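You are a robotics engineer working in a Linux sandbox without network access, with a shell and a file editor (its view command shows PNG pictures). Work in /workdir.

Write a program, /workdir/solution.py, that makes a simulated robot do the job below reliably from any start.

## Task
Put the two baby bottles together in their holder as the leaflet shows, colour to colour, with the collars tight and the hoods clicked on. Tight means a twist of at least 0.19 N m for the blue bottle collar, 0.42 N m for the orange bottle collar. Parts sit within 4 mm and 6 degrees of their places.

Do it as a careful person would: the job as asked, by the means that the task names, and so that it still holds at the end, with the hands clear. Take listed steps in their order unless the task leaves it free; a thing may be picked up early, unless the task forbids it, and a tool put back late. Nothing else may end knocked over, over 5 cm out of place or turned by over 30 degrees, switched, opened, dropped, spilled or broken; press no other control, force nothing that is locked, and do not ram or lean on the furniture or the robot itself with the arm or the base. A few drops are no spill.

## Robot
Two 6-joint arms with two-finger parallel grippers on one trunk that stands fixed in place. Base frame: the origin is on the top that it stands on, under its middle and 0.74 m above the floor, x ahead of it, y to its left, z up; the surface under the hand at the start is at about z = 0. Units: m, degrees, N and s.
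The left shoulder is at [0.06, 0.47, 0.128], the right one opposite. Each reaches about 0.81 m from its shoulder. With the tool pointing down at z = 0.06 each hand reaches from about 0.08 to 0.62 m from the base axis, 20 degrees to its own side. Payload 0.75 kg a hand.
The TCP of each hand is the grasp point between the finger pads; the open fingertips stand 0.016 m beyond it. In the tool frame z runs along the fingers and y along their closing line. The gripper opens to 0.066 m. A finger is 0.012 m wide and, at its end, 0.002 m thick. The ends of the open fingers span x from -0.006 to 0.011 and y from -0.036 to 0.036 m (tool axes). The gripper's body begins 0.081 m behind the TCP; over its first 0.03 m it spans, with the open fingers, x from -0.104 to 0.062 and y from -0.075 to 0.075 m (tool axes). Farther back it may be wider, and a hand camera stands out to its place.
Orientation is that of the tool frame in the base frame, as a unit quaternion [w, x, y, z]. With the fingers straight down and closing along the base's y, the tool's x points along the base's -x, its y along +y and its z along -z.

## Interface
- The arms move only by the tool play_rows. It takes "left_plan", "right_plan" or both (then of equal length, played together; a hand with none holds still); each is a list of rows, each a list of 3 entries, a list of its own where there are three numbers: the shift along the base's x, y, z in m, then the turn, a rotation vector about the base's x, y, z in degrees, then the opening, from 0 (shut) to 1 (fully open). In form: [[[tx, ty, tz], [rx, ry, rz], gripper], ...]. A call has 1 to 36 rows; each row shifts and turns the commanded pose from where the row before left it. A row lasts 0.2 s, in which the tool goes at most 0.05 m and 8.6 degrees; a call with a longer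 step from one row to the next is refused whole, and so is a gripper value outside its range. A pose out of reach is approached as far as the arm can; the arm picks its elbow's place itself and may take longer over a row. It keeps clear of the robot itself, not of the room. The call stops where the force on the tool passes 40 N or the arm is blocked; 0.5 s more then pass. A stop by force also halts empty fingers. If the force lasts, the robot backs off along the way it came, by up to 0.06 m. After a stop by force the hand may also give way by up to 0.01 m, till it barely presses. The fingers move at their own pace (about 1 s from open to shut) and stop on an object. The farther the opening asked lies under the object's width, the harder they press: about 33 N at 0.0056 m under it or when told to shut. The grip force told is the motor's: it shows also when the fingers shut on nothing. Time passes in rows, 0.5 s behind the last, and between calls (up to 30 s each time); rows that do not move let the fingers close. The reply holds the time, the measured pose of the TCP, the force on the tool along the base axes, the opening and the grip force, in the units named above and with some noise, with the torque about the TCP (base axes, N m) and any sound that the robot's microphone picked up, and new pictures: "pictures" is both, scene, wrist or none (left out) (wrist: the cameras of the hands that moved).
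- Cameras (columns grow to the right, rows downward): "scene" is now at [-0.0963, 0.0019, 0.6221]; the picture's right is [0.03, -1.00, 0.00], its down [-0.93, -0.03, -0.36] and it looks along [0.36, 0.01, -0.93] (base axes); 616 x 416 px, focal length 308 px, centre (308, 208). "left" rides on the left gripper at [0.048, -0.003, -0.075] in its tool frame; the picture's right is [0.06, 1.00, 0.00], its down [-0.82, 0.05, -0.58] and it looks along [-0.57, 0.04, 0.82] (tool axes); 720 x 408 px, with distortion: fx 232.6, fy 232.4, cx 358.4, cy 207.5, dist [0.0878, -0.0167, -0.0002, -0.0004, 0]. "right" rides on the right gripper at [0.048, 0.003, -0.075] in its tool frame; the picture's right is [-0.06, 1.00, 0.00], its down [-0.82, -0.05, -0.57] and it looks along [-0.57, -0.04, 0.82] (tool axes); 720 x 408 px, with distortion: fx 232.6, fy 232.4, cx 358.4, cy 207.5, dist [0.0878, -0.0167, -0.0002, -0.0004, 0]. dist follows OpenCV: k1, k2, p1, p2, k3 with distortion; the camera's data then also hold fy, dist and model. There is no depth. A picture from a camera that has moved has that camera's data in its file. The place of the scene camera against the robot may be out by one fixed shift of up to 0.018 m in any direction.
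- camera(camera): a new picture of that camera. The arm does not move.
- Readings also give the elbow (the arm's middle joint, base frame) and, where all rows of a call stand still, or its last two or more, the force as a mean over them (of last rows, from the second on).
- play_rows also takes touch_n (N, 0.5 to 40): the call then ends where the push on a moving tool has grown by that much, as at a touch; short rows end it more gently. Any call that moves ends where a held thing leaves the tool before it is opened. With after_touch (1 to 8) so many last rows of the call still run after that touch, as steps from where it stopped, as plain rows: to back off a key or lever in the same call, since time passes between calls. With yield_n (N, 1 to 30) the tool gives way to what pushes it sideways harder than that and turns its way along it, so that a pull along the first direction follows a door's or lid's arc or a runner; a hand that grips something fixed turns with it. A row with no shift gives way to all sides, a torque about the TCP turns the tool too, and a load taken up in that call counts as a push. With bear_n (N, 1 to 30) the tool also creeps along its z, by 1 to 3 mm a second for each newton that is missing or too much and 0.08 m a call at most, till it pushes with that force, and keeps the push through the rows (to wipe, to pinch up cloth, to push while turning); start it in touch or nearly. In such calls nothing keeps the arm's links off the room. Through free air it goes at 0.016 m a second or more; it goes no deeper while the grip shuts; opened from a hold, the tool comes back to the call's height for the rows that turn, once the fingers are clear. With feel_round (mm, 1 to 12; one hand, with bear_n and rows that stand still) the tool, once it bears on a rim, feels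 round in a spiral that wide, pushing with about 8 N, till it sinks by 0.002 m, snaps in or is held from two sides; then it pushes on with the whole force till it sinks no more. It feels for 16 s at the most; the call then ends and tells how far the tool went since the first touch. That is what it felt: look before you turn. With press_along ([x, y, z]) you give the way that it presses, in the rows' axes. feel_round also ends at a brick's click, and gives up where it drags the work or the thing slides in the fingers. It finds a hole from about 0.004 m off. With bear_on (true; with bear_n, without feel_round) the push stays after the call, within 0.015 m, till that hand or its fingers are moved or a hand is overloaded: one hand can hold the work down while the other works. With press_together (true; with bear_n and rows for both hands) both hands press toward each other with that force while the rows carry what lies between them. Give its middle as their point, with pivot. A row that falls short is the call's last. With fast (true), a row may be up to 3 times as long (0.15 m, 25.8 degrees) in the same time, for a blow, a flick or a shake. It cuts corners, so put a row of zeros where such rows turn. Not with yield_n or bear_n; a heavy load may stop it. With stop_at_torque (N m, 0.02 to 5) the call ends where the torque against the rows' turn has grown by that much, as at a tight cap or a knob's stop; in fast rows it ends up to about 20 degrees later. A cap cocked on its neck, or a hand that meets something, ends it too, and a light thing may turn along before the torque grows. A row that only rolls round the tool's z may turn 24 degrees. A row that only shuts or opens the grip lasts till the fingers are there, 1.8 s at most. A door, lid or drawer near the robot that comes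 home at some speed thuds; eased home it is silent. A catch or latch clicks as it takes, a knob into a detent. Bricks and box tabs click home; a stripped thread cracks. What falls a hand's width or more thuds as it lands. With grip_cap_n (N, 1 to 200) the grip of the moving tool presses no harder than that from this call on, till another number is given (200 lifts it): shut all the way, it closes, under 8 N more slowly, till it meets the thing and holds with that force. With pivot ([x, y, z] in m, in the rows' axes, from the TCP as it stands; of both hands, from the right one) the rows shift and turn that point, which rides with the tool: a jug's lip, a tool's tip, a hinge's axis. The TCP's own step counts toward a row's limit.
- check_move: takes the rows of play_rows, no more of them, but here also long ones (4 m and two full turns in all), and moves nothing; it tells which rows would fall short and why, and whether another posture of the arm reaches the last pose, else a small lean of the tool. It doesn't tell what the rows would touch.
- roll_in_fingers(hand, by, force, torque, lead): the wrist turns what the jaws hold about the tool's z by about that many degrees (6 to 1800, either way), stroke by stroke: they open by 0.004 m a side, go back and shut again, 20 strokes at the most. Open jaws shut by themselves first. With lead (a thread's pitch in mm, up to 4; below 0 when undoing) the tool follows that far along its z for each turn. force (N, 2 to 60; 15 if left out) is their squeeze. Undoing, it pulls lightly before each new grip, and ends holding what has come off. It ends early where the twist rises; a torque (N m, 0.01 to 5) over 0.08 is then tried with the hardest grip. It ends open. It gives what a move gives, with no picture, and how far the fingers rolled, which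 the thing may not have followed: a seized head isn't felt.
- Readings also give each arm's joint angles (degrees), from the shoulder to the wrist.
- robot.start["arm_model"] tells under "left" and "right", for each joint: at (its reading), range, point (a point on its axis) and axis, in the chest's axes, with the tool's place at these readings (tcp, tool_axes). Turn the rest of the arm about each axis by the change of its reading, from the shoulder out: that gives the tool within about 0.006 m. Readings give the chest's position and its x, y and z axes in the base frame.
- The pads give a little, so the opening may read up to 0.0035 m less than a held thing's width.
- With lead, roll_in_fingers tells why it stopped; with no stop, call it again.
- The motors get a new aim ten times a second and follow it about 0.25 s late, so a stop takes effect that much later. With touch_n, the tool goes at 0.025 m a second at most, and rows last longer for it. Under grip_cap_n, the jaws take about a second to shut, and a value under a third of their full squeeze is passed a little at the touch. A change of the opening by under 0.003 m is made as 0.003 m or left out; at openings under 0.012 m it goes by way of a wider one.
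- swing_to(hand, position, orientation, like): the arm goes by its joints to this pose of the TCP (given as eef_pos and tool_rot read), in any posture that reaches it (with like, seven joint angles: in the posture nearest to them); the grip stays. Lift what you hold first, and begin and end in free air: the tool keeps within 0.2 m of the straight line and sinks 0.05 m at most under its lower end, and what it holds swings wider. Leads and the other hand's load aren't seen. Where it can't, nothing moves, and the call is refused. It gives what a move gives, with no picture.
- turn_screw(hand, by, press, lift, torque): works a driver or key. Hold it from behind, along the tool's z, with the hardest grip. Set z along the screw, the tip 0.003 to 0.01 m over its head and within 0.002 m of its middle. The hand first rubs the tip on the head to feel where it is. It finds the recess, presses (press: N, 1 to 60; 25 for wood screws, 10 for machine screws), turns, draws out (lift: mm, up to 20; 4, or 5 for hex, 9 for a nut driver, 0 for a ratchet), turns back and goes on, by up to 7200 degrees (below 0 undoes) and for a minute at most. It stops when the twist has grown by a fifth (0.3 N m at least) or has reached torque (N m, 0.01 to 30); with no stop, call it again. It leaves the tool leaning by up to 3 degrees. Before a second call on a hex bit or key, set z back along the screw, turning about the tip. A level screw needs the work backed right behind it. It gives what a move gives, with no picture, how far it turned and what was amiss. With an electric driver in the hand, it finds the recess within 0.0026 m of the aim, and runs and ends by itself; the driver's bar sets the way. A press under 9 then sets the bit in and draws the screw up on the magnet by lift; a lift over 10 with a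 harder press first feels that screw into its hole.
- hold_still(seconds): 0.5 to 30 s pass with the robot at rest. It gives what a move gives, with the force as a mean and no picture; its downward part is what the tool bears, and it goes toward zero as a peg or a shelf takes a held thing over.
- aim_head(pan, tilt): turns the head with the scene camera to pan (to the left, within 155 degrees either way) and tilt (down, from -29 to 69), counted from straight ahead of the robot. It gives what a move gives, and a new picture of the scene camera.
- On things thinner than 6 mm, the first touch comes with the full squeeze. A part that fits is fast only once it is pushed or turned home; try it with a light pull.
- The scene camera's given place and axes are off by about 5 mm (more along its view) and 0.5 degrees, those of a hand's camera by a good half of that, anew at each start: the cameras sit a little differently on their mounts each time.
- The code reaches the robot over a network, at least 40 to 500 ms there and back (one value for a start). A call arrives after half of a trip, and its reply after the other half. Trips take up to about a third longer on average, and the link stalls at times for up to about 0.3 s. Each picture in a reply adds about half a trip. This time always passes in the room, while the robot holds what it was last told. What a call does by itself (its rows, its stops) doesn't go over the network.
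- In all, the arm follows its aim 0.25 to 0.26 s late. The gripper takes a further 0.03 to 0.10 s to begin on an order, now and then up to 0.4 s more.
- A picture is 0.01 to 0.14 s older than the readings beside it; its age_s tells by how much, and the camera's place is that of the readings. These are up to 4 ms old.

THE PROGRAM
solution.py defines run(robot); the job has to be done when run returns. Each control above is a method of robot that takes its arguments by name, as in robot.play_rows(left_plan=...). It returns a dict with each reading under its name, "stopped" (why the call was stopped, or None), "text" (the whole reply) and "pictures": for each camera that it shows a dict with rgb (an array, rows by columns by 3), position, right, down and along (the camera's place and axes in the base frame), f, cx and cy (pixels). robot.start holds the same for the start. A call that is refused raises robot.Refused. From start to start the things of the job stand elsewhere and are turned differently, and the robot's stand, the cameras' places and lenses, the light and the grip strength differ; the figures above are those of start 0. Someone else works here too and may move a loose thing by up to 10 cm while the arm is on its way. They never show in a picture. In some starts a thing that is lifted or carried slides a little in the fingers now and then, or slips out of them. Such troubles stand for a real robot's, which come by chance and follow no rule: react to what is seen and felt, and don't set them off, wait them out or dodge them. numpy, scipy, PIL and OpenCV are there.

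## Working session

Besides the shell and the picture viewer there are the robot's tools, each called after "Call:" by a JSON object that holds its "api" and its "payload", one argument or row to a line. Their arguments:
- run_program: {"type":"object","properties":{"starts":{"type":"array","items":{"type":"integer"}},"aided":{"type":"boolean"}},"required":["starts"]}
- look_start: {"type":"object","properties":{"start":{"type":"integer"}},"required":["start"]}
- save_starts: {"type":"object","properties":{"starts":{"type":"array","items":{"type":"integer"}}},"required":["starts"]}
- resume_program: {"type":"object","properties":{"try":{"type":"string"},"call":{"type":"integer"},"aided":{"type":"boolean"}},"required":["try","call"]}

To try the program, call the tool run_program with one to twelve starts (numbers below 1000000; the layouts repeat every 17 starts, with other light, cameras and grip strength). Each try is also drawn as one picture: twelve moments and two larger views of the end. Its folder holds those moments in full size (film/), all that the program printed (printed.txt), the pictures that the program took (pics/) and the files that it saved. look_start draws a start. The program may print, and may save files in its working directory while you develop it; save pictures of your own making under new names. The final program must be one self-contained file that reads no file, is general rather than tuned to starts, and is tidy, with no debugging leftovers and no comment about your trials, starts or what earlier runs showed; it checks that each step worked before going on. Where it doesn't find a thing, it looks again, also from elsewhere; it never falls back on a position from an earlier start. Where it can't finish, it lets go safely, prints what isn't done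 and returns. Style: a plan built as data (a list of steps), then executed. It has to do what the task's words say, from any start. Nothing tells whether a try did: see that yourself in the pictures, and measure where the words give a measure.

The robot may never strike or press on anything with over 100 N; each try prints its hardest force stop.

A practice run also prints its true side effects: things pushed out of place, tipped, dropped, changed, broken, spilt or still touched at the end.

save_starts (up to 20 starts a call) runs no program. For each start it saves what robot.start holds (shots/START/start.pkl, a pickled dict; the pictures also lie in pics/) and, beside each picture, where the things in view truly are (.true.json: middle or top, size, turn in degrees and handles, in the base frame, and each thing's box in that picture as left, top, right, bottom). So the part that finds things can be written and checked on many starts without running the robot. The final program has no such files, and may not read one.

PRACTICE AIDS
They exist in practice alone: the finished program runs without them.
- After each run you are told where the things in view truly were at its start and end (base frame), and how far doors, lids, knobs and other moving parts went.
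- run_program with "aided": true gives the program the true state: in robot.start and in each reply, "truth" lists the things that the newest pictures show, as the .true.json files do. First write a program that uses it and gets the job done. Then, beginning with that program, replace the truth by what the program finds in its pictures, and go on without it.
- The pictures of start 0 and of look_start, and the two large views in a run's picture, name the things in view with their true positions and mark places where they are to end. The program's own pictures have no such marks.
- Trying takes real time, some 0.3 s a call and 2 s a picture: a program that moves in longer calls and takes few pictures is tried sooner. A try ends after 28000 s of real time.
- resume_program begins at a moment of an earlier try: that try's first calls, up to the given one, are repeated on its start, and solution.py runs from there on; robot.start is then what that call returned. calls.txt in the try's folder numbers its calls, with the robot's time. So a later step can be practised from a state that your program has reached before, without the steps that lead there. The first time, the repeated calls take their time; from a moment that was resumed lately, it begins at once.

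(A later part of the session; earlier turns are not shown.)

```bash
cd /workdir && cat src/f_room.py
```

```text
# ---------------------------------------------------------------- the room

MAST = beads([0, 0, 0.06], [-0.15, 0, 0.6], 0.02, 30)
FEET = [((0, 0, 0), [(50, 0), (50, 40), (42, 75), (0, 75)])] + \
       [((0.06, y, 0), [(105, 0), (105, 20), (85, 20), (85, 90), (60, 90), (60, 160), (0, 160)]) for y in (0.47, -0.47)]
FIXED = np.concatenate([Shape(turned(profile, PLAIN)).cloud + place for place, profile in FEET])
NEAREST, FARTHEST = -0.06, 0.58
STANDING = spread(8, 8, 0.1, 0.1, 0.1, 5)
PERCHED = spread(3, 3, 3, 12, 12, 12)


def on_table(place):
    return -0.1 < place[0] < 0.62 and abs(place[1]) < 0.7


def resting(shape, place, rotation=np.eye(3)):
    """The pose of a shape that touches the table, with its middle over a place."""
    return frame([*(place - rotation[:2] @ shape.middle), -(shape.points @ rotation[2]).min()], rotation)


def resting_turns(thing):
    """The ways that a thing may be turned on the table."""
    for lie in [0, *thing.shape.lies] if thing.doubtful else [0]:
        oblong = thing.shape in (RING_SHAPE, HOLDER_SHAPE)
        for yaw in range(0, 360 if 0 < lie < 3 else 180 if oblong else 1, 12):
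            yield turn(yaw * DEG * Z) @ turn(lie * X)


def any_turns(shape):
    """A coarse set of all the ways that a shape may be turned."""
    for lean in np.radians(range(0, 181, 20)):
        for yaw in np.linspace(0, 2 * np.pi, int(16 * np.sin(lean)) + 1, endpoint=False):
            for roll in np.radians(range(0, 180 if shape is RING_SHAPE else 1, 20)):
                yield turn(yaw * Z) @ turn(lean * X) @ turn(roll * Z)


def crossing(views, pixels, height):
    """The point nearest to the rays through some pixels; what they leave open is settled by a height."""
    matrix, vector = 1e-5 * np.outer(Z, Z), 1e-5 * height * Z
    for view, pixel in zip(views, pixels):
        ray = view.picture.rays(pixel)[0] @ view.to_camera[:3, :3]
        across = np.eye(3) - np.outer(ray, ray)
        matrix, vector = matrix + across, vector + across @ view.eye
    return np.linalg.solve(matrix, vector)


def span(start, end):
    """How long a move of the joints is, with the inner ones counting more."""
    return abs(end - start) @ [2, 2, 2, 1, 1, 0.5]


def straightened(way, clear):
    if len(way) < 3:
        return way
    onward = next((i for i in range(len(way) - 1, 1, -1) if clear(way[0], way[i])), 1)
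    return way[:1] + straightened(way[onward:], clear)


def detour(arm, start, goal, clear, random):
    """Grows trees of clear moves from both ends till they meet. Gives the corners of that way, or None."""
    low = np.maximum(np.minimum(start, goal) - 35 * DEG, LOWEST)
    high = np.minimum(np.maximum(start, goal) + 35 * DEG, HIGHEST)
    own, other = [[start]], [[goal]]
    for _ in range(1000):
        own, other, target = other, own, random.uniform(low, high)
        way = min(own, key=lambda way: span(way[-1], target))
        corner = way[-1] + (target - way[-1]) * min(1, 60 * DEG / span(way[-1], target))
        usable = abs(corner[4]) > 18 * DEG and arm.inverse(arm.forward(corner)[0], 0.58) is not None
        if usable and clear(way[-1], corner):
            own.append(way + [corner])
            rest = min(other, key=lambda way: span(way[-1], corner))
            if clear(corner, rest[-1]):
                return straightened((own[-1] + rest[::-1])[::1 if way[0] is start else -1], clear)
    return None


class Room:
    """What the robot knows of the things around it, and how it looks and gets about."""

    def __init__(self, robot, shapes):
        self.robot, self.belief = robot, Belief()
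        self.arms = [Arm(robot, self.belief, hand) for hand in ('left', 'right')]
        self.head, self.probe = Body(self.belief, 'scene'), Body(self.belief, 'probe')
        self.head.attach(None, frame(), spread(10, 10, 12, 0.5, 0.5, 0.5))
        self.leaflet = Body(self.belief, 'leaflet', LEAFLET_SHAPE)
        self.things = {name: Body(self.belief, name, shape) for name, shape in shapes.items()}
        self.overview, self.refuted, self.random = None, [], np.random.default_rng(0)

    def other(self, arm):
        return self.arms[arm is self.arms[0]]

    def known(self):
        return [thing for thing in [*self.things.values(), self.leaflet] if thing.known]

    def stack(self, thing):
        """A thing with all that sits on it."""
        return [thing] + [part for child in self.known() if child.parent is thing for part in self.stack(child)]

    def clouds(self, ignore=()):
        """Points on each thing that stands about."""
        return [apply(thing.pose(), thing.shape.cloud) for thing in self.known() if thing not in ignore]

    # looking

    def snap(self, arm=None):
        camera = arm.camera if arm else self.head
        reply = self.robot.camera(camera=camera.name)
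        self.reply = reply  # DEV
        data = reply['pictures'][camera.name]
        blinds = [MAST] + [other.spheres(other.joints()) for other in self.arms if other is not arm]
        picture = Picture(data, camera, np.concatenate(blinds))
        if not arm:
            camera.base, self.overview = camera_pose(data), picture
        return picture

    def shown(self, picture):
        return self.known() + (picture.camera.parent.fingers if picture.camera.parent else [])

    def look(self, arm=None, also=(), picture=None):
        """Takes a picture, by a hand or else by the head. Gives how well each thing in view fits."""
        picture, belief = picture or self.snap(arm), self.belief
        loose = [thing for thing in self.things.values() if not thing.parent]
        for thing in loose:
            thing.loosen(0.02 * STANDING)
        before = belief.mean.copy(), belief.cov.copy()
        fits = observe(belief, picture, self.shown(picture), also)
        unmoved = belief.mean, belief.cov, fits
        moved = [thing for thing in loose if fits.get(thing, 1) < 0.7]
        found = self.spot(picture, [thing for thing in loose if not thing.known or fits.get(thing, 1) < 0.35])
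        if moved or found:
            belief.mean, belief.cov = before
            earlier = {thing: (thing.pose(), thing.known) for thing in found}
            for thing in moved:
                thing.loosen(STANDING)
            for thing, (pose, play) in found.items():
                thing.attach(None, pose, play)
            fits = observe(belief, picture, self.shown(picture), also)
            for thing, (pose, known) in earlier.items():
                if fits.get(thing, 0) < 0.6:
                    thing.attach(None, pose, STANDING)
                    thing.known, fits[thing] = known, 0
            if not found and sum(fits.values()) < sum(unmoved[2].values()):
                belief.mean, belief.cov, fits = unmoved
        self.report(picture, fits)  # DEV
        return fits

    def try_at(self, views, patches, shape, rotation):
        """Puts a shape where patches show it, by one view alone on the table. Gives its overlap and that pose."""
        pose, pixels, overlap = resting(shape, (0, 0), rotation), [patch.mean(0) for patch in patches], 0
        anchor, self.probe.shape = apply(pose, shape.coloured.mean(0)), shape
        for reach in (0.5, 0.1, 0):
            place = crossing(views, pixels, anchor[2])
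            self.probe.base = shifted(pose, place - anchor)
            if norm(place - views[0].eye) < 0.05 or not on_table(self.probe.place()):
                return 0, pose
            if reach:
                matches = [view.match(self.probe, (reach * shape.radius * view.scale(place)) ** 2 * np.eye(2))
                           for view in views]
                if not all(match and match[0] >= 0.2 for match in matches):
                    return 0, pose
                overlap = np.mean([match[0] for match in matches])
                pixels = [pixel + match[1] for pixel, match in zip(pixels, matches)]
        return overlap, self.probe.base

    def perches(self, views, shape, ignore):
        """How a shape may rest on other things, by patches that show in two views, as (overlap, pose)."""
        props, offers = cKDTree(np.concatenate([FIXED] + self.clouds([self.leaflet, *ignore]))), []
        width = np.ptp(shape.coloured[:, 1])
        for patches in itertools.product(*[view.strays(shape.colour) for view in views]):
            place = crossing(views, [patch.mean(0) for patch in patches], 0)
            if place[2] > 0 and props.query(place)[0] < shape.radius + 0.01 and all(
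                    view.agrees(patch, place, width) for view, patch in zip(views, patches)):
                offers += [self.try_at(views, patches, shape, rotation) for rotation in any_turns(shape)]
        return sorted(offers, key=lambda offer: -offer[0])[:12]

    def candidates(self, picture, things):
        """Where things may lie, by coloured patches that nothing else explains, as (overlap, pose, play, thing)."""
        absent, offers = [part for thing in things for part in self.stack(thing)], []
        views = [View(each, [body for body in self.shown(each) if body not in absent])
                 for each in (picture, self.overview)]
        for thing in things:
            shape = thing.shape
            offers += [(*self.try_at(views[:1], [patch], shape, rotation), STANDING, thing)
                       for patch in views[0].strays(shape.colour, (PLAIN, CLEAR)) for rotation in resting_turns(thing)]
            if thing.doubtful and len(shape.lies) and picture is not self.overview:
                offers += [(*offer, PERCHED, thing) for offer in self.perches(views, shape, absent)]
        return sorted((offer for offer in offers if offer[0] > 0.4), key=lambda offer: -offer[0])

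    def spot(self, picture, things):
        """Looks for things at places that are free. Gives their poses and plays."""
        absent = [part for thing in things for part in self.stack(thing)] + [arm.held for arm in self.arms]
        found = {}
        for overlap, pose, play, thing in self.candidates(picture, things) if things else []:
            if thing not in found:
                taken = [MAST[:1, :3]] + [[place] for shape, place in self.refuted if shape is thing.shape]
                taken += [apply(found[other][0], other.shape.cloud) for other in found]
                if play is STANDING or overlap < 0.65:
                    taken += self.clouds(absent + [self.things['holder']] * thing.doubtful)
                apart = np.concatenate(taken) - apply(pose, thing.shape.coloured.mean(0))
                if norm(apart[:, :2], axis=1).min() > 0.015:
                    found[thing] = pose, play
        return found

    def likeliest(self, picture, thing, body, guesses):
        """Takes on the guess that fits a thing best: a pose and a play of the body that carries it, and a handicap."""
        belief, bodies = self.belief, self.shown(picture)
        mean, cov, best, top = belief.mean.copy(), belief.cov.copy(), guesses[0], 0

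        def assume(pose, play, _):
            belief.mean, belief.cov, body.base = mean.copy(), cov.copy(), pose
            body.loosen(play)

        for guess in guesses:
            if top + guess[2] < 0.95:
                assume(*guess)
                observe(belief, picture, bodies)
                score = support(picture, bodies, thing) - guess[2]
                self.guess_log(picture, thing, guess, score + guess[2])  # DEV
                if score > top:
                    best, top = guess, score
        assume(*best)

    def find_lie(self, picture, thing):
        """Finds how a loose thing lies near where it is thought to be. Tells whether that is otherwise."""
        thought, marks, guesses = thing.pose(), thing.shape.middle + [[0, 0, 0], [0, 0, 0.03]], []
        for _, pose, play, _ in self.candidates(picture, [thing]):
            alike = [guess[0] for guess in guesses if guess[1] is play and abs(tilt(guess[0]) - tilt(pose)) < DEG]
            new = all(norm(apply(pose - other, marks)) > 0.012 for other in alike)
            if new and len(alike) < 4 and norm(apply(pose - thought, marks[0])[:2]) < 0.12:
                guesses.append((pose, play, 0.05 if play is STANDING else 0.17))
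        thing.attach(None, thought, np.zeros(6))
        self.likeliest(picture, thing, thing, [(thought, STANDING, 0), (thought, PERCHED, 0.12)] + guesses)
        return thing.base is not thought

    def find_leaflet(self, picture):
        """Finds the leaflet by its lower edge, the longest bright one on the table."""
        ground = np.mgrid[0.15:0.5:0.003, -0.6:0.6:0.005, 0:1][..., 0].transpose(1, 2, 0)
        edge, best = np.float32([[-1] * 10 + [1] * 84 + [-1] * 10]), 35
        for yaw in np.radians(np.arange(-30, 30.1, 0.5)):
            places = ground @ turn(yaw * Z).T
            luma = sample(picture.channels, picture.project(apply(inv(picture.camera.pose()), places)))[..., 0]
            steps = ramp(luma[3:] / (luma[:-3] + 1), 1.05, 1.35) * (places[3:, :, 0] < 0.54)
            _, score, _, (column, row) = cv2.minMaxLoc(cv2.matchTemplate(steps, edge, cv2.TM_CCORR))
            if score > best:
                best = score
                self.leaflet.attach(None, frame(places[row + 1, column + 52], turn(yaw * Z)), np.zeros(6))
        self.leaflet.score = best  # DEV

    def find_turn(self, picture, thing):
        """Finds how a thing is turned about its own axis."""
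        view, base, offers = View(picture, self.shown(picture)), thing.base, []
        for yaw in np.radians(np.arange(-90, 90, 5)):
            thing.base = base @ frame(rotation=turn(yaw * Z))
            offers.append(((view.match(thing, 4 * np.eye(2)) or [0])[0], thing.base))
        best, play = max(offers, key=lambda offer: offer[0])[1], spread(0.7, 0.7, 0.2, 0.3, 0.3, 3)
        self.likeliest(picture, thing, thing, [(base, play, 0), (best, play, 0)])

    # getting about

    def clearance(self, arm, ignore=(), other_joints=None):
        """A function that tells how far the arm and its load are from all else, for given joint angles."""
        carried, other = self.stack(arm.held) if arm.held else [], self.other(arm)
        tree = cKDTree(np.concatenate([FIXED] + self.clouds([*ignore, *carried])))
        load = np.concatenate([np.zeros((0, 3))] + [apply(inv(arm.pose()) @ thing.pose(), thing.shape.cloud[::9])
                                                    for thing in carried if thing not in ignore])
        balls = np.r_[MAST, other.spheres(other.joints() if other_joints is None else other_joints)]

        def gap(joints):
            spheres = np.r_[arm.spheres(joints), np.c_[apply(arm.forward(joints)[0], load), np.full(len(load), 2 * MM)]]
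            centres = spheres[:, :3]
            apart = [tree.query(centres, distance_upper_bound=0.1)[0], FARTHEST - centres[:, 0],
                     centres[:, 2] + 0.02 * (spheres[:, 3] < 12 * MM),
                     (norm(centres[:, None] - balls[:, :3], axis=2) - balls[:, 3]).min(1)]
            return (np.min(apart, 0) - spheres[:, 3]).min()

        return gap

    def way(self, arm, start, goal):
        """The corners of a clear way between two joint positions: a plain, low one, or else a detour."""
        gap = self.clearance(arm)
        ends = [(arm.forward(joints)[0][:3, 3], gap(joints)) for joints in (start, goal)]

        def raised(joints, height, farthest=0.58):
            tool = arm.forward(joints)[0]
            tool[2, 3] = max(tool[2, 3], height)
            wrist = apply(tool, -HAND * Z) - arm.shoulder
            out = min(norm(wrist[:2]), np.sqrt(max(farthest ** 2 - wrist[2] ** 2, 0.04)))
            tool[:2, 3] += unit(wrist[:2]) * out - wrist[:2]
            found = arm.inverse(tool)
            return joints if found is None else found

        def shortfall(joints):
            place = arm.forward(joints)[0][:3, 3]
            return min(0.025, *[there - 2 * MM + 0.15 * norm(place - end) for end, there in ends]) - gap(joints)

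        def clear(a, b):
            return all(shortfall(joints) <= allowed for joints in np.linspace(b, a, int(span(a, b) / (4 * DEG)) + 2))

        ways = [[start, goal]]
        ways += [[start, raised(start, z), raised(goal, z), goal] for z in (0.12, 0.16, 0.2, 0.24, 0.28)]
        ways += [[start, raised(start, z), raised(start, z, out), raised(goal, z, out), raised(goal, z), goal]
                 for z in (0.22, 0.3) for out in (0.48, 0.4)]
        for allowed in (0, 6 * MM, 14 * MM):
            way = next((way for way in ways if all(map(clear, way, way[1:]))), None)
            if way or allowed and (way := detour(arm, start, goal, clear, self.random)):
                self.log('go', arm.hand, ends[1][0], 'allowed', allowed / MM, 'corners', len(way), 'detour' * all(way is not w for w in ways), 'ends', ends[0][1], ends[1][1])  # DEV
                return way[:1] + [b for a, b in zip(way, way[1:]) if span(a, b) > 1e-6 or b is goal]
        raise Trouble(f'no clear way for the {arm.hand} hand')

    def go(self, arm, pose):
        arm.bound_for = pose
        arm.travel(self.way(arm, arm.joints(), arm.reach(pose, any_posture=True)))

    def park(self, arm):
        pose = frame(arm.shoulder + [0.24, -0.04 * arm.side, 0.14], pointing(-10 * DEG * arm.side))
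        if norm(arm.pose()[:3, 3] - pose[:3, 3]) > 0.03:
            self.go(arm, pose)
            arm.aim_sure = False  # the small errors of relative rows add up
```

```bash
cd /workdir && sed -n 1,340p src/h_job.py
```

```text
# ---------------------------------------------------------------- the job

PLAYS_IN_HAND = [(spread(0.3, 0.05, 0.3, 0.1, 0.4, 0.15), 0), (spread(4, 0.4, 6, 0.5, 1.5, 1), 0.07),
                 (spread(8, 1, 8, 2, 12, 4), 0.19)]
PLAYS_AT_REST = [(spread(0.3, 0.3, 0.2, 0.5, 0.5, 0.5), 0), (spread(3, 3, 2, 4, 4, 4), 0.12),
                 (spread(9, 9, 6, 15, 15, 15), 0.22)]
COCKED = spread(3, 3, 3, 5, 5, 5)
WOBBLING = spread(1, 1, 0.5, 1, 1, 0)
NUDGES = np.array([(0, 0), (0, 0), (1, 0), (-1, 0), (0, 1), (0, -1), (2, 0), (-2, 0)])
VANTAGES = [(0.14, 0.12, 55), (0.02, 0.2, 95), (0.16, 0.27, 130), (0.1, 0.3, 30), (0.2, 0.17, 175), (0.12, 0.42, 70),
            (0.2, 0.0, -20)]


class Job:
    """The steps of the plan and what they share."""

    def __init__(self, robot):
        shapes = {name: part.shape for name, part in PARTS.items()}
        self.room = Room(robot, {'holder': HOLDER_SHAPE, **shapes, 'mug': MUG_SHAPE})
        self.robot, self.arms, self.things = robot, self.room.arms, self.room.things
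        self.done, self.failures, self.cocked = set(), Counter(), set()

    def attempt(self, step):
        """Does a step, or frees the hands for another go; what has failed twice is then tried in another way."""
        try:
            if any(arm.held for arm in self.arms):
                raise Trouble('a hand is not free')
            getattr(self, step.action)(step.name)
        except Exception as trouble:
            if not isinstance(trouble, (Trouble, self.robot.Refused)): print('CRASH'); _log(traceback.format_exc())  # DEV
            print(f'Trying to {step.action} the {step.name}: {trouble}')
            self.failures[step] += 1
            for arm in self.arms if self.failures[step] > 1 else []:
                arm.shunned.append(arm.bound_for)
            self.recover()
        else:
            self.done.add(step)
            for arm in self.arms:
                arm.shunned.clear()

    # finding

    def overlook(self):
        """Takes the hands out of the way, looks at the whole table and clears up what is in doubt."""
        for arm in self.arms:
            self.room.park(arm)
        for thing, fit in self.room.look().items():
            if fit < 0.35 and thing.name != 'mug':
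                thing.doubtful = True
        self.clear_up()

    def clear_up(self):
        for thing in self.things.values():
            if thing.known and thing.doubtful:
                self.examine(thing)

    def scan(self, ahead, inward, yaw):
        """Looks over the table with each hand in turn."""
        for arm in self.arms:
            place = arm.shoulder + [ahead, -inward * arm.side, 0.1]
            self.room.go(arm, frame(place, pointing(-yaw * DEG * arm.side)))
            self.room.look(arm)
            if inward > 0.25:
                self.room.park(arm)

    def search(self, things):
        for vantage in VANTAGES:
            if all(thing.known for thing in things):
                break
            self.scan(*vantage)
            self.overlook()
        for thing in things:
            if not thing.known:
                self.room.refuted.clear()
                raise Trouble(f'the {thing.name} is nowhere to be seen')

    def survey(self, _):
        room = self.room
        room.find_leaflet(room.snap())
        self.overlook()
        for arm in self.arms:
            room.look(arm, also=arm.fingers)
        for vantage in VANTAGES[:3]:
            self.scan(*vantage)
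        room.find_leaflet(room.snap())
        self.search([self.things[name] for name in ['holder', *PARTS]])
        blue, orange = self.things['blue teat'], self.things['orange teat']
        if blue.place()[1] < orange.place()[1]:
            blue.name, orange.name = orange.name, blue.name
            self.things.update({teat.name: teat for teat in (blue, orange)})

    def see(self, arm, thing, moved=0.02):
        """Looks by a hand and insists that a thing, or something on it, is where it should be."""
        expected = thing.place()
        for least in (0.5, 0.4):
            fits = self.room.look(arm)
            if max(fits.get(part, 0) for part in self.room.stack(thing)) >= least:
                break
            thing.loosen(4 * WOBBLING if thing.parent else STANDING)
        else:
            thing.doubtful = True
            raise Trouble(f'the {thing.name} is not where it was')
        if norm(thing.place() - expected) > moved:
            raise Trouble(f'the {thing.name} has moved')

    def stance(self, place, point, ignore=()):
        """The hand and tool pose that most easily bring a point of the tool to a place."""
        poses = [grip_pose(place, yaw, pitch, point) for yaw in YAWS for pitch in PITCHES[:4]]
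        gaps = {arm: self.room.clearance(arm, ignore) for arm in self.arms}
        for _, arm, pose in cheapest_first((strain(arm, gap, pose, 0.015 * Z), arm, pose)
                                           for arm, gap in gaps.items() for pose in poses):
            if arm.clears_body(pose):
                self.room.park(self.room.other(arm))
                return arm, pose
        raise Trouble('no hand can get there')

    def examine(self, thing):
        """Looks closely at a thing that may lie otherwise than thought, and forgets it if it is not there."""
        room, middle = self.room, apply(thing.pose(), thing.shape.coloured.mean(0))
        try:
            arm, pose = self.stance(middle, IN_VIEW + 0.04 * Z * (len(room.stack(thing)) > 1))
            room.go(arm, pose)
        except Trouble:
            if not thing.parent:
                room.refuted.append((thing.shape, middle))
                self.lose(thing)
            raise
        picture, chain, fast = room.snap(arm), [thing], self.fastened(thing)
        if thing.parent:
            self.things['holder'].loosen(0.3 * STANDING)
            chain = [thing.parent, thing] if thing.parent.parent else chain
            for part in room.stack(chain[0]):
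                self.seat(part)
            if thing.shape is RING_SHAPE:
                room.find_turn(picture, thing)
        elif thing.name in PARTS:
            room.find_lie(picture, thing)
        for body in chain:
            guesses = [(body.base, *play) for play in PLAYS_AT_REST]
            if body is not chain[0] and not fast:
                guesses += [(body.base @ cocking, COCKED, 0.17) for cocking in PARTS[body.name].cockings()]
            room.likeliest(picture, thing if fast else body, body, guesses)
        fit = room.look(arm, picture=picture).get(thing, 1 if thing.parent else 0)
        room.log('examined', thing.name, fit, [round(tilt(body.pose()) / DEG, 1) for body in chain])  # DEV
        room.park(arm)
        thing.doubtful = bool(fit < (0.4 if thing.parent else 0.55))
        if thing.doubtful and not (fast and thing.name in CAUGHT_UNDER):
            room.refuted += [(thing.shape, middle)] * (not thing.parent)
            self.lose(thing)
        self.undo([body for body in chain if body.parent and not self.sits(body, 1.5) and not self.fastened(body)])

    def lose(self, thing):
        """Forgets where a thing is, and all that was only laid on it."""
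        lost = [part for part in self.room.stack(thing) if part is thing or not self.fastened(part)]
        for part in lost:
            part.parent, part.known, part.doubtful = None, False, True
        self.undo(lost)

    def undo(self, things):
        """Puts the steps that were done with these things back on the list."""
        undone = {step for step in self.done if self.things.get(step.name) in things}
        self.done -= undone
        if undone:
            raise Trouble(f'the {things[0].name} is not in its place')

    def lay_again(self, thing):
        """Has a part that will not go home taken off and laid on anew."""
        self.cocked.add(thing)
        thing.doubtful = True
        self.undo([thing])

    def fastened(self, thing):
        """Whether a part is screwed or clicked on, or caught under a collar that is."""
        name = CAUGHT_UNDER.get(thing.name, thing.name)
        return any(step.name == name and step.action in ('screw', 'click') for step in self.done)

    def sits(self, thing, slack=1.0, fastened=False):
        """Whether a part was seen upright in its place, either laid on or fastened."""
        part, local = PARTS[thing.name], thing.local()
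        miss = (local[:3, 3] - part.seat) / slack
        return (thing.parent is self.things[part.on] and thing not in self.cocked
                and norm(miss[:2]) < 3 * MM and tilt(local) < 4.5 * DEG * slack
                and -2 * MM < miss[2] < 2 * MM + (0 if fastened else part.rest / slack))

    def seat(self, thing, fastened=False):
        """Takes a part to be upright in its place."""
        part, local, ring = PARTS[thing.name], thing.local(), thing.shape is RING_SHAPE
        fastened = fastened or self.fastened(thing)
        play = 1.5 * MM * (ring or part.on == 'holder')
        miss = np.clip(local[:3, 3] - part.seat, [-play, -play, 0], [play, play, 0 if fastened else part.rest])
        sigma = spread(0.5, 0.5, 0.4, 0.3, 0.3, ring) * (0.4 if fastened else 1)
        thing.attach(thing.parent, frame(part.seat + miss, turn(heading(local[:, 0]) * Z)), sigma)

    def confirm(self, thing, fastened=False):
        """Insists that a part sits in its place, and from then on takes that for known."""
        self.room.log('confirm', thing.name, (thing.local()[:3, 3] - PARTS[thing.name].seat) / MM, tilt(thing.local()) / DEG)  # DEV
        if not self.sits(thing, fastened=fastened):
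            thing.doubtful = True
            raise Trouble(f'the {thing.name} does not sit right')
        self.seat(thing, fastened)

    # choosing a way

    def column(self, thing):
        """A part with the bottle that it belongs on and all on that: what the fingers may come close to."""
        on = PARTS[thing.name].on
        return self.room.stack(thing) + ([] if on == 'holder' else self.room.stack(self.things[on]))

    def routes(self, thing, start, goals):
        """The ways for one hand to carry a part from a pose to a goal, as (strain, arm, grip, goal)."""
        part, routes = PARTS[thing.name], []
        for arm in self.arms:
            from_gap = self.room.clearance(arm, self.column(thing) if thing.parent and thing.parent.parent else [thing])
            gaps = [self.room.clearance(arm, ignore) for ignore in (self.room.stack(thing), self.column(thing))]
            for grips in part.grips(fallen=tilt(start) > 40 * DEG):
                takes = cheapest_first((strain(arm, from_gap, start @ grip, way_back(start @ grip)), grip)
                                       for grip in grips)
                for goal in goals if takes else []:
                    gap, base, best = gaps[bool(goal.target)], goal.base(), takes[0][1]
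                    give = min(strain(arm, gap, base @ laying @ best, (goal.clear + 0.012) * Z)
                               for laying in goal.layings(part.shape, best[:3, 1]))
                    detour = 3 * goal.tip + 20 * goal.tip * (goal.tip > part.tipping)
                    routes += [(take + give + detour, arm, grip, goal) for take, grip in takes]
        return cheapest_first(routes)

    def free_spots(self, thing, arm=None):
        """Places for a thing on the table, the roomiest first: near an arm, or else between the two."""
        tree = cKDTree(np.concatenate([FIXED] + self.room.clouds([thing]))[:, :2])
        places = np.mgrid[0:0.37:0.02, -0.5:0.51:0.02].reshape(2, -1).T
        places = places[abs(norm(places - arm.shoulder[:2], axis=1) - 0.37) < 0.16 if arm else abs(places[:, 1]) < 0.31]
        room, spots = np.minimum(tree.query(places)[0], places[:, 0] - NEAREST) - thing.shape.radius, []
        for i in np.argsort(0.08 * abs(places[:, 1]) - np.minimum(room, 0.05)):
            if room[i] > 0.008 and all(norm(places[i] - spot) > 0.07 for spot in spots):
                spots.append(places[i])
        return spots[:4]

    def offers(self, thing, seat):
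        """Yields ways to bring a part to its seat, or else to the table for a better grip; the best first."""
        part, start = PARTS[thing.name], thing.pose()
        if tilt(start) > 40 * DEG:
            spots = [spot for arm in self.arms for spot in self.free_spots(thing, arm)[:3]]
            tips = {0, part.tipping / 2, part.tipping, *[lie for lie in part.shape.lies if lie < tilt(start) + 0.3]}
            yield from self.routes(thing, start, [Goal(None, spot, tip) for spot in spots for tip in tips])
            return
        routes = self.routes(thing, start, [seat])
        yield from (route for route in routes if route[0] < 3)
        for spot in self.free_spots(thing):
            for onward in self.routes(thing, resting(part.shape, spot, turn(90 * DEG * Z)), [seat])[:1]:
                relays = self.routes(thing, start, [Goal(None, spot)])
                routes += [(cost + onward[0] + 2, *rest) for cost, *rest in relays]
        yield from cheapest_first(routes)

    def choose(self, thing, seat):
        """The hand and the grip to take a part with, and the goal to take it to."""
        blocked = set()
        for _, arm, grip, goal in self.offers(thing, seat):
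            if (arm, grip.tobytes()) not in blocked:
                self.room.log('offer', thing.name, _, arm.hand, 'pitch', (np.pi - tilt(grip)) / DEG, 'goal', None if goal.target else goal.place, goal.tip / DEG)  # DEV
                if arm.clears_body(thing.pose() @ grip):
                    return arm, grip, goal
                blocked.add((arm, grip.tobytes()))
        raise Trouble(f'no hand can take the {thing.name}')

    # taking and putting

    def reach_round(self, arm, thing, grip, back):
        """Brings the open fingers round a thing, looking on the way."""
        self.room.go(arm, shifted(thing.pose() @ grip, back))
        self.see(arm, thing)
        arm.settle(shifted(thing.pose() @ grip, 0.85 * back), 2 * MM, PAD)
        arm.glide(shifted(thing.pose() @ grip, 4 * MM * unit(back)))
        self.see(arm, thing, moved=6 * MM)
        arm.settle(thing.pose() @ grip, MM, PAD)

    def close(self, arm, thing, width, squeeze=None):
        arm.set_opening(0, squeeze or PARTS[thing.name].squeeze)
        self.room.log('closed', thing.name, arm.opening)  # DEV
        if abs(arm.opening - width) > min(5 * MM, 0.7 * width):
            thing.doubtful = True
            raise Trouble(f'the fingers missed the {thing.name}')

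    def take(self, arm, thing, grip):
        pad = grip @ frame(PAD)
        arm.width = HANDLE_WIDTH if abs(pad[0, 3]) > 0.03 else PARTS[thing.name].width
        arm.open()
        self.reach_round(arm, thing, grip, way_back(thing.pose() @ grip))
        self.close(arm, thing, arm.width)
        held = inv(arm.pose()) @ thing.pose() @ pad
        arm.grasp.attach(arm, frame(held[:3, 3] * [1, 0, 1], turn(turn_vector(held[:3, :3]) * Y)),
                         spread(1, 0.3, 0.7, 0.5, 0.7, 2))
        thing.attach(arm.grasp, inv(pad), np.zeros(6))
        arm.held = thing
        self.cocked.discard(thing)
        arm.glide(shifted(arm.pose(), 0.04 * Z))
        for either in self.arms:
            either.heard = ''

    def check_hold(self, arm, target=None):
        """Looks how the part lies in the fingers, and where its target is."""
        thing, part, picture = arm.held, PARTS[arm.held.name], self.room.snap(arm)
        if part.squeeze < 20:
            share = np.clip((arm.opening + 0.5 * MM) / (part.width + 2.5 * MM), 0.85, 1)
            thing.shape = part.shape.squashed(thing.base[1, :3], share)
        self.room.likeliest(picture, thing, arm.grasp, [(arm.grasp.base, *play) for play in PLAYS_IN_HAND])
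        fits = self.room.look(arm, picture=picture)
        if fits.get(thing, 0) < 0.4:
            raise Trouble(f'the {thing.name} does not show in the fingers')
        if target and max([fits[body] for body in self.room.stack(target) if body in fits], default=1) < 0.5:
            self.see(arm, target)

    def tool_for(self, arm, goal, laying, height, nudge=(0, 0)):
        """The tool's pose that has the held part so high over a laying, nudged along the tool's x and y."""
        tool = goal.base() @ laying @ inv(arm.held.pose()) @ arm.pose()
        return shifted(tool, [*tool[:2, :2] @ nudge, height])

    def hover(self, arm, goal):
        """Brings the held part over its goal, after a look at it from beside that. Gives its laying there."""
        thing, room = arm.held, self.room
        for aside in [0.04] * bool(goal.target) + [0] * 3:
            gap = room.clearance(arm, self.column(thing) if goal.target else room.stack(thing))
            layings = goal.layings(thing.shape, (inv(thing.pose()) @ arm.pose())[:3, 1])
            tools = [self.tool_for(arm, goal, laying, 0) for laying in layings]
            offers = cheapest_first((strain(arm, gap, shifted(tool, MM * Z), goal.clear * Z, 0.59), laying, tool)
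                                    for laying, tool in zip(layings, tools))
            laying = next((laying for _, laying, tool in offers if arm.clears_body(tool)), None)
            if laying is None:
                raise Trouble(f'the {thing.name} cannot be put down in this grip')
            pose = self.tool_for(arm, goal, laying, goal.clear + 0.012, (aside, 0))
            if aside and strain(arm, room.clearance(arm), pose, MM * Z) == np.inf:
                continue
            room.go(arm, pose)
            if goal.target:
                goal.target.loosen(WOBBLING if goal.target.parent else 0.3 * STANDING)
            self.check_hold(arm, None if aside else goal.target)
            if norm((self.tool_for(arm, goal, laying, 0) - arm.pose())[:2, 3]) < 0.012:
                return laying
        raise Trouble(f'the {thing.name} does not come over its place')

    def lower(self, arm, goal, laying, nudge):
        """Lowers the held part from just over its goal till it meets something. Tells whether it is home."""
```

```bash
cd /workdir && sed -n 340,680p src/h_job.py; cat src/i_plan.py
```

```text
        """Lowers the held part from just over its goal till it meets something. Tells whether it is home."""
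        def left():
            return (arm.pose() - self.tool_for(arm, goal, laying, 0))[2, 3]

        for height in np.linspace(goal.entry, -2 * MM, int(goal.entry / (7 * MM)) + 2)[1:]:
            if not arm.blocked:
                arm.glide(self.tool_for(arm, goal, laying, height, nudge), step=2 * MM, free=False)
            self.room.log('lower', height / MM, 'left', left() / MM, 'off', (arm.pose() - self.tool_for(arm, goal, laying, 0))[:2, 3] / MM, arm.push)  # DEV
            if left() > height + 4.5 * MM:
                break
        rebound = max(arm.relax() - 0.7 * MM, 0)
        home = max(2 * MM, goal.entry / 3) + rebound if goal.target else np.inf
        if left() > home:
            self.check_hold(arm)
        return left() < home

    def put(self, arm, goal):
        """Lays the held part down at a goal and lets go."""
        thing, laying = arm.held, self.hover(arm, goal)

        def settle(height, within, nudge=(0, 0)):
            tool = self.tool_for(arm, goal, laying, height, nudge)
            if steps_between(arm.pose(), tool, np.inf, 20 * DEG) > 1:
                raise Trouble(f'the {thing.name} has turned in the fingers')
            arm.settle(tool, within, apply(inv(arm.pose()), thing.place()))

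        if goal.clear > goal.entry:
            settle(goal.clear + 5 * MM, 2 * MM)
        for nudge in NUDGES * max(1.5 * MM, goal.entry / 7):
            settle(goal.entry + 5 * MM, 2 * MM)
            self.check_hold(arm)
            settle(goal.entry + 2.5 * MM, 0.6 * MM if goal.target else 3 * MM, nudge)
            if self.lower(arm, goal, laying, nudge):
                break
        else:
            thing.doubtful = True
            raise Trouble(f'the {thing.name} does not go in')
        self.let_go(arm)
        if goal.tip:
            rights_itself = goal.tip <= PARTS[thing.name].tipping
            thing.attach(None, resting(thing.shape, goal.place) if rights_itself else laying, STANDING)
            thing.doubtful = True
        else:
            thing.attach(goal.target, laying, spread(1, 1, 2, 2, 2, 3) if goal.target else STANDING)
            self.see(arm, thing)
        self.withdraw(arm)

    def let_go(self, arm):
        if arm.held:
            arm.held.shape, arm.held = PARTS[arm.held.name].shape, None
        arm.open()

    def fit(self, name):
        """Takes a part and lays it in its place."""
        thing, part = self.things[name], PARTS[name]
        seat = Goal(self.things[part.on], part.seat + part.rest * Z, 0, part.entry - part.rest, part.clear - part.rest)
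        for _ in range(7):
            self.overlook()
            self.search([thing, seat.target])
            if self.sits(thing):
                return self.confirm(thing)
            arm, grip, goal = self.choose(thing, seat)
            self.take(arm, thing, grip)
            self.put(arm, goal)
            if goal is seat:
                return self.confirm(thing)
        raise Trouble(f'the {name} cannot be brought to its place')

    # turning

    def sweep(self, arm, collar, pitch, other_joints=None):
        """The longest free turn of a hand on a collar, clockwise, as (strain, first yaw, angle)."""
        gap = self.room.clearance(arm, self.column(collar), other_joints)
        ahead = heading(collar.place() - arm.shoulder)
        yaws = ahead + np.radians(np.arange(50, -51, -5) if pitch else np.arange(155, -156, -10))
        costs = [strain(arm, gap, self.on_collar(collar, yaw, pitch), 0.025 * Z) for yaw in yaws]
        limit = min(costs) + 3
        runs = [list(run) for free, run in itertools.groupby(zip(costs, yaws), lambda pair: pair[0] < limit) if free]
        run = np.array(max(runs, key=len, default=[(np.inf, 0)]))
        return run[:, 0].mean() + 4 * pitch ** 2, run[0, 1], run[0, 1] - run[-1, 1]

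    def turner(self, collar):
        """The best hand to turn a collar alone, as (arm, pitch, first yaw, angle)."""
        offers = [(arm, pitch, *self.sweep(arm, collar, pitch)) for arm in self.arms for pitch in PITCHES[:4]]
        arm, pitch, _, first, angle = min(offers, key=lambda offer: offer[2] + 10 / (offer[4] + 0.01))
        self.room.log('turner', arm.hand, pitch / DEG, first / DEG, angle / DEG)  # DEV
        if angle < 25 * DEG:
            raise Trouble(f'no hand has room to turn the {collar.name}')
        return arm, pitch, first, angle

    def on_collar(self, collar, yaw, pitch):
        part = PARTS[collar.name]
        height = part.waist + (part.grip - part.waist) * np.cos(pitch) + MM + 3 * MM * np.sin(pitch)
        return grip_pose(collar.place() + height * Z, yaw, pitch, PAD * [0.5, 1, 1])

    def grasp_collar(self, arm, collar, yaw, pitch, squeeze=None):
        """Takes hold of a collar. Gives the tool's pose as a function of the angle screwed clockwise."""
        def over(yaw, height=8 * MM):
            return shifted(self.on_collar(collar, yaw, pitch), height * Z)

        if norm(apply(arm.pose(), PAD) - collar.place()) > 0.03:
            self.room.go(arm, over(yaw, 0.035))
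            self.see(arm, collar.parent)
        else:
            ahead = heading(collar.place() - arm.shoulder)
            now = ahead + wrap(heading(arm.pose()[:, 1]) - np.pi / 2 - ahead)
            arm.follow([arm.reach(over(angle)) for angle in np.linspace(now, yaw, int(abs(yaw - now) / (7 * DEG)) + 2)])
        arm.settle(over(yaw), 2 * MM, PAD)
        self.inspect(arm, collar)
        arm.settle(over(yaw, 0), 0.8 * MM, PAD)
        self.close(arm, collar, PARTS[collar.name].width, squeeze)
        start = arm.pose()
        middle = apply(start, apply(inv(start), collar.place() + 0.008 * Z) * [1, 0, 1])
        return lambda angle: shifted(pivoted(middle, -angle * Z) @ start, -angle * THREAD * Z)

    def inspect(self, arm, collar):
        """Looks how far down a collar is, and how the handles under it are turned."""
        if not self.fastened(collar):
            collar.loosen(spread(0.2, 0.2, 1.5, 1, 1, 0))
        collar.parent.loosen(WOBBLING)
        self.things['holder'].loosen(0.3 * STANDING)
        if self.things['handle ring'].parent is collar.parent:
            self.room.find_turn(self.room.snap(arm), self.things['handle ring'])
        self.see(arm, collar.parent if self.fastened(collar) else collar)

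    def spin(self, arm, tool, angle, press):
        """Turns a grasped collar while pressing on it, and lets go."""
        angles = [0, 0, *np.linspace(0, angle, int(abs(angle) / (6 * DEG)) + 3), angle, angle]
        arm.bear([tool(a) for a in angles], [press / 3, press / 1.5] + [press] * (len(angles) - 4) + [press / 2, 0])
        self.let_go(arm)

    def screw(self, name):
        """Runs a collar down its thread; pressing on it keeps the bottle from turning along."""
        collar = self.things[name]
        self.overlook()
        arm, pitch, first, angle = self.turner(collar)
        whole = max(collar.local()[2, 3] - PARTS[name].seat[2], 0) / THREAD + 60 * DEG
        strokes = int(whole / angle) + 1
        for _ in range(strokes):
            tool = self.grasp_collar(arm, collar, first - (angle - whole / strokes) / 2, pitch)
            self.spin(arm, tool, whole / strokes, 15)
            collar.base = shifted(collar.base, -(whole - 60 * DEG) / strokes * THREAD * Z)
        arm.glide(shifted(arm.pose(), 0.012 * Z))
        self.inspect(arm, collar)
        self.withdraw(arm)
        if collar.local()[2, 3] > PARTS[name].seat[2] + 0.8 * PARTS[name].rest:
            self.lay_again(collar)
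        self.confirm(collar, fastened=True)

    def handles_off(self):
        """The angle between the handles and the holder."""
        ring, holder = [heading(self.things[name].pose()[:, 0]) for name in ('handle ring', 'holder')]
        return wrap(ring - holder, np.pi)

    def align(self, name):
        """Turns the bottle by its collar till a look at the whole ring shows the handles along the holder."""
        ring, collar = self.things[name], self.things[CAUGHT_UNDER[name]]
        for _ in range(5):
            self.room.log('handles before', self.handles_off() / DEG)  # DEV
            ring.doubtful = True
            self.overlook()
            self.room.log('handles', self.handles_off() / DEG)  # DEV
            if abs(self.handles_off()) < 2.5 * DEG and not ring.doubtful:
                return
            arm, pitch, first, angle = self.turner(collar)
            by = np.clip(self.handles_off(), -angle, angle)
            tool = self.grasp_collar(arm, collar, first - (angle - by) / 2, pitch, squeeze=15)
            self.spin(arm, tool, np.clip(self.handles_off(), by - 3 * DEG, by + 3 * DEG), 2)
            arm.glide(shifted(arm.pose(), 0.012 * Z))
            self.inspect(arm, collar)
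            self.withdraw(arm)
        raise Trouble('the handles do not line up')

    def steadier(self, collar):
        """One hand's grip on the bottle's side and its way back, with the other hand's pitch and turn on the collar."""
        bottle, offers = collar.parent, []
        for arm in self.arms:
            gap = self.room.clearance(arm, [bottle])
            for yaw, pitch in itertools.product(np.radians(np.arange(-180, 180, 10)), np.radians([65, 75])):
                grip = grip_pose(0.054 * Z, yaw, pitch)
                pose = bottle.pose() @ grip
                back = 0.02 * Z - 0.045 * unit(pose[:3, 2] * [1, 1, 0])
                cost = strain(arm, gap, pose, back)
                for lean in np.radians([0, 10, 20, 28, 35, 42, 50]) if cost < np.inf else []:
                    more, first, angle = self.sweep(self.room.other(arm), collar, lean, arm.inverse(pose))
                    if angle > 12 * DEG:
                        offers.append((cost + more + 1 / angle, arm, grip, back, lean, first, angle))
        for offer in cheapest_first(offers):
            self.room.log('steadier', offer[0], offer[1].hand, heading(offer[2][:, 2]) / DEG, 180 - tilt(offer[2]) / DEG, np.degrees(offer[4:]))  # DEV
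            if offer[1].clears_body(bottle.pose() @ offer[2]):
                return offer[1:]
        return None

    def twist(self, arm, tool, angle, needed, press):
        """Turns a grasped collar bit by bit till the twist is ample or grows no more. Gives the twist reached."""
        felt, done, ample = [0.0] * 10, 0.0, needed + 0.32
        arm.bear([tool(0)] * 3, [press / 3, press / 1.5, press])
        while done < angle and np.mean(felt[-3:]) < ample:
            if min(felt[-10:]) > needed + 0.05 and sum(felt[-5:]) < sum(felt[-10:-5]):
                break
            done += (ample + 0.22 - max(felt[-1], 0.1)) / STIFFNESS[5] if felt[-1] < ample else 0.3 * DEG
            arm.bear([tool(done)], press)
            felt.append(arm.twist)
            self.room.twist_log(arm, done)  # DEV
        arm.bear([tool(done - felt[-1] / STIFFNESS[5] * share) for share in (0.4, 0.8, 0.8)], [press, press / 2, 0])
        self.let_go(arm)
        return np.convolve(felt, np.ones(3) / 3).max()

    def tighten(self, name):
        """Tightens a collar while the other hand holds the bottle or, where it cannot, while pressing hard."""
        collar, needed = self.things[name], PARTS[name].twist
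        self.overlook()
        if help_offered := self.steadier(collar):
            helper, grip, back, pitch, first, angle = help_offered
            arm, by, press = self.room.other(helper), min(angle, 40 * DEG), 8
            self.reach_round(helper, collar.parent, grip, back)
            self.close(helper, collar.parent, PARTS[collar.parent.name].width)
        else:
            arm, pitch, first, angle = self.turner(collar)
            by, press = min(angle, 60 * DEG), 32
        for _ in range(round(120 * DEG / by)):
            tool = self.grasp_collar(arm, collar, first - (angle - by) / 2, pitch)
            felt = self.twist(arm, tool, by, needed, press)
            if felt > needed + 0.15:
                break
        self.withdraw(arm)
        self.withdraw(self.room.other(arm))
        self.inspect(arm, collar)
        self.confirm(collar, fastened=True)
        if felt < needed + 0.07:
            raise Trouble(f'the {name} took only {felt:.2f} N m')

    # pressing

    def snapped(self):
        """Whether a snap was heard since the last part was lifted."""
        return any(sound in arm.heard for arm in self.arms for sound in ('snap', 'click'))

    def press(self, hood):
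        """Presses on top of a hood with the fingertips, harder and harder till it snaps on."""
        arm, pose = self.stance(apply(hood.pose(), hood.shape.points[:, 2].max() * Z), FINGERTIP, self.column(hood))
        grip = shifted(pose, -hood.place())
        self.room.go(arm, shifted(pose, 0.015 * Z))
        self.see(arm, hood)
        arm.set_opening(0.014)
        touch = shifted(grip, hood.place())
        arm.settle(shifted(touch, 2 * MM * Z), 1.5 * MM, FINGERTIP)
        for force in range(4, 32, 3):
            arm.bear([shifted(touch, np.clip((arm.pose() - touch)[2, 3], -4 * MM, 0) * Z)], force)
            self.room.log('press', force, arm.reply[arm.hand + '_force'], (arm.pose() - touch)[:3, 3] / MM, arm.heard)  # DEV
            if self.snapped() or arm.push > 31 or norm((arm.pose() - touch)[:2, 3]) > 8 * MM:
                break
        arm.bear([touch] * 2, [force / 2, 0])
        arm.glide(shifted(touch, 0.015 * Z))
        self.let_go(arm)

    def click(self, name):
        hood = self.things[name]
        self.clear_up()
        if not self.snapped():
            self.press(hood)
        if not self.snapped():
            self.lay_again(hood)
        hood.attach(hood.parent, frame(PARTS[name].seat), 0.2 * WOBBLING)

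    # ending

    def withdraw(self, arm):
        """Backs a hand out of whatever it is at; an empty one opens first."""
        if not arm.held:
            self.let_go(arm)
        tool = arm.pose()
        if tool[2, 3] < 0.18:
            sideways = tool[2, 2] > -0.5 and not arm.held
            back = 0.02 * Z - 0.05 * unit(tool[:3, 2] * [1, 1, 0]) if sideways else min(0.055, 0.19 - tool[2, 3]) * Z
            share = next((share for share in (1, 0.6, 0.3) if arm.inverse(shifted(tool, share * back)) is not None), 0)
            arm.glide(shifted(tool, share * back))
        if not arm.held:
            arm.width = WIDEST
            arm.open()

    def set_down(self, arm, spot):
        """Feels for the table with a part that lies in the fingers in an unknown way, and lets go there."""
        thing = arm.held
        pose = frame([*spot, 0], pointing(heading(spot - arm.shoulder[:2])))
        self.room.go(arm, shifted(pose, 0.12 * Z))
        for height in np.arange(0.11, 0.021, -0.008):
            arm.glide(shifted(pose, height * Z), step=3 * MM, free=False)
            if arm.pose()[2, 3] > height + 3 * MM:
                break
        self.let_go(arm)
        self.lose(thing)
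        arm.glide(shifted(pose, 0.16 * Z))

    def recover(self):
        """Frees the hands for another go at a step."""
        reply = self.robot.hold_still(seconds=3)
        for arm in self.arms:
            arm.note(reply)
            if arm.slipped():
                self.dropped(arm)
        for arm in sorted(self.arms, key=lambda arm: -arm.pose()[2, 3]):
            with suppress(Exception):
                self.withdraw(arm)
        for arm, blindly in itertools.product(self.arms, (False, True)):
            for spot in self.free_spots(arm.held, arm)[:4 if blindly else 2] if arm.held else []:
                with suppress(Exception):
                    if arm.held and blindly:
                        self.set_down(arm, spot)
                    elif arm.held:
                        self.put(arm, Goal(None, spot))
                if arm.slipped():
                    return self.recover()

    def dropped(self, arm):
        """Notes that the held part has left the fingers; over its seat it may have fallen into place."""
        thing, part = arm.held, PARTS[arm.held.name]
        target, thing.shape, arm.held = self.things[part.on], part.shape, None
        if target.known and norm((thing.place() - apply(target.pose(), part.seat))[:2]) < 0.025:
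            thing.attach(target, frame(part.seat + part.rest * Z), WOBBLING)
            thing.doubtful = True
        else:
            self.lose(thing)

    def review(self, _):
        """Looks the finished bottles over."""
        for name in ('blue hood', 'orange hood'):
            thing = self.things[name]
            thing.parent.loosen(WOBBLING)
            self.examine(thing)
            if not (self.sits(thing, 1.3, fastened=True) and self.sits(thing.parent, 1.3)):
                raise Trouble(f'the {name} does not sit right')
        self.align('handle ring')


# ---------------------------------------------------------------- the plan

Step = namedtuple('Step', 'number action name')
PLAN = [Step(number, *step) for number, step in enumerate([
    ('survey', 'table'),
    ('fit', 'blue bottle'),
    ('fit', 'orange bottle'),
    ('fit', 'handle ring'),
    ('fit', 'blue teat'),
    ('fit', 'orange teat'),
    ('fit', 'blue collar'),
    ('screw', 'blue collar'),
    ('fit', 'orange collar'),
    ('screw', 'orange collar'),
    ('align', 'handle ring'),
    ('tighten', 'blue collar'),
    ('tighten', 'orange collar'),
    ('align', 'handle ring'),
    ('fit', 'blue hood'),
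    ('click', 'blue hood'),
    ('fit', 'orange hood'),
    ('click', 'orange hood'),
    ('review', 'work'),
])]
TRIES = {'survey': 3, 'fit': 8, 'screw': 4, 'align': 3, 'tighten': 3, 'click': 3, 'review': 2}
NEEDED_TO_GO_ON = ('survey', 'fit', 'screw')


def run(robot):
    job = Job(robot)
    dev_start(job)  # DEV
    while steps := [step for step in PLAN if step not in job.done and job.failures[step] < TRIES[step.action]]:
        step = steps[0]
        dev_step(job, step)  # DEV
        job.attempt(step)
        if job.failures[step] == TRIES[step.action] and step.action in NEEDED_TO_GO_ON:
            break
    for arm in job.arms:
        with suppress(Trouble, robot.Refused):
            job.room.park(arm)
    left = [f'{step.action} the {step.name}' for step in PLAN if step not in job.done]
    print('Not done: ' + ', '.join(left) if left else 'Both bottles are put together.')
```

```bash
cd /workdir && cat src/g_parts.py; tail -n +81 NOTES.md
```

```text
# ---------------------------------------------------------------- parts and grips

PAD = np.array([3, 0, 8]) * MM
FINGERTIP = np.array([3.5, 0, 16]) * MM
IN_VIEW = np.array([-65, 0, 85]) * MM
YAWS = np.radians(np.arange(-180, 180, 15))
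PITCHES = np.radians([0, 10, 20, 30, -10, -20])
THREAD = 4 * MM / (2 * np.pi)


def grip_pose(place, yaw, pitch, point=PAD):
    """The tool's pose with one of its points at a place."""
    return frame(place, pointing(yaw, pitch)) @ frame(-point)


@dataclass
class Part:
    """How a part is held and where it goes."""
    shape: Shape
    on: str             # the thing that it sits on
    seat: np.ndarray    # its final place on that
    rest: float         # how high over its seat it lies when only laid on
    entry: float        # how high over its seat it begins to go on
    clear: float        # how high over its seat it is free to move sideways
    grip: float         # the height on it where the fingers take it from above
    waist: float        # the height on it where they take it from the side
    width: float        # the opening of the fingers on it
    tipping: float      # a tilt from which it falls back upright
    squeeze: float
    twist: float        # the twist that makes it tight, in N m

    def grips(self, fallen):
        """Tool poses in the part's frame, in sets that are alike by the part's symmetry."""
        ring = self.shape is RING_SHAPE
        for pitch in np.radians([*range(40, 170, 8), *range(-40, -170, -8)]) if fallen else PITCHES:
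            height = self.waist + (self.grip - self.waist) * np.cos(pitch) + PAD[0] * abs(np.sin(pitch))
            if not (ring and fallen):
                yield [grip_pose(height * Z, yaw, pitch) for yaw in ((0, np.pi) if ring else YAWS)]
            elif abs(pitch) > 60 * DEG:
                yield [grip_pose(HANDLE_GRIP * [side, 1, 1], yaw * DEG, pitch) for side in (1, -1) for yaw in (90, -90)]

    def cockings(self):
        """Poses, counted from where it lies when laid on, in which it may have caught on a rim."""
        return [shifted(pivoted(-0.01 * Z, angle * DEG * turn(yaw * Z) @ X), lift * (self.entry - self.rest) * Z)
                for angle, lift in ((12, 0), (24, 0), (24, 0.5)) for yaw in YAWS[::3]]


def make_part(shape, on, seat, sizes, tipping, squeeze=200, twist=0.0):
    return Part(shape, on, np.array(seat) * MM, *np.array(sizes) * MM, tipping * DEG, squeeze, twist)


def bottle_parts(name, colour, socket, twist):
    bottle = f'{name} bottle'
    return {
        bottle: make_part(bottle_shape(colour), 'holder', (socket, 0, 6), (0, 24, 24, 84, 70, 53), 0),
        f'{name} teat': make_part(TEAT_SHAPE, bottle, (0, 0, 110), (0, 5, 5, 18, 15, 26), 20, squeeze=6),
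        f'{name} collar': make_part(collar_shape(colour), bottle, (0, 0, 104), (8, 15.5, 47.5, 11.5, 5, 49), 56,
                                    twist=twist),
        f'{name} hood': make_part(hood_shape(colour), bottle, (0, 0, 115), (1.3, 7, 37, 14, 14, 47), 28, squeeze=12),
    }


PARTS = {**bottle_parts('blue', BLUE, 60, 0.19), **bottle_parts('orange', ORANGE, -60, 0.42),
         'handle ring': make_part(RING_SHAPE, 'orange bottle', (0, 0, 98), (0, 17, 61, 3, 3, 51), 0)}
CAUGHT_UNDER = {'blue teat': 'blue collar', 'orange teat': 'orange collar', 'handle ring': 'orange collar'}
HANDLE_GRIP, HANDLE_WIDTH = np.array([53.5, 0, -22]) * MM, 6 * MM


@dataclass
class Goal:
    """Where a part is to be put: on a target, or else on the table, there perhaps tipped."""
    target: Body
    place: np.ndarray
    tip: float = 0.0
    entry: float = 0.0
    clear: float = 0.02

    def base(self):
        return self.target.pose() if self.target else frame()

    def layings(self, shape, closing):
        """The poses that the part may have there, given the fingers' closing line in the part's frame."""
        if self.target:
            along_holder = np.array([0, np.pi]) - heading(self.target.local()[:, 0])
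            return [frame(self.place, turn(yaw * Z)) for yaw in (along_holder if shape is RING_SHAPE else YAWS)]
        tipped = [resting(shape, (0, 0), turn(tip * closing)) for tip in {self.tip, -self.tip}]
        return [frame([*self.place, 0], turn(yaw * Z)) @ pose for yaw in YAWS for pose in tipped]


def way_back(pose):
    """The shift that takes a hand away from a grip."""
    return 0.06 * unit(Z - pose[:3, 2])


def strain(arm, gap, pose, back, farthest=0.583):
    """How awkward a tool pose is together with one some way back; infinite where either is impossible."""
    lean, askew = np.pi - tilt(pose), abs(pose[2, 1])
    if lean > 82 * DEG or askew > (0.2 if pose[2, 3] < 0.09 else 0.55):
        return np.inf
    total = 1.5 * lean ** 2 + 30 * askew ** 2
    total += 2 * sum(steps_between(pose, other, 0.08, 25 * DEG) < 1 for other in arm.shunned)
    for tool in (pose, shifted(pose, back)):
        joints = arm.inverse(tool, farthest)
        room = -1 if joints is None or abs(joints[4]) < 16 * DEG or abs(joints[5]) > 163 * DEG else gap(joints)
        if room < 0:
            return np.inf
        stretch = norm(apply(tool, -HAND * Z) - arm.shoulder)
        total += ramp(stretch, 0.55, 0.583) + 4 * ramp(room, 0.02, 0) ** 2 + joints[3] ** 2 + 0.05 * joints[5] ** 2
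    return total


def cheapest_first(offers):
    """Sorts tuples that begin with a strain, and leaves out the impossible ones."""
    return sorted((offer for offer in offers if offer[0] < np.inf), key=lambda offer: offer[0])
```

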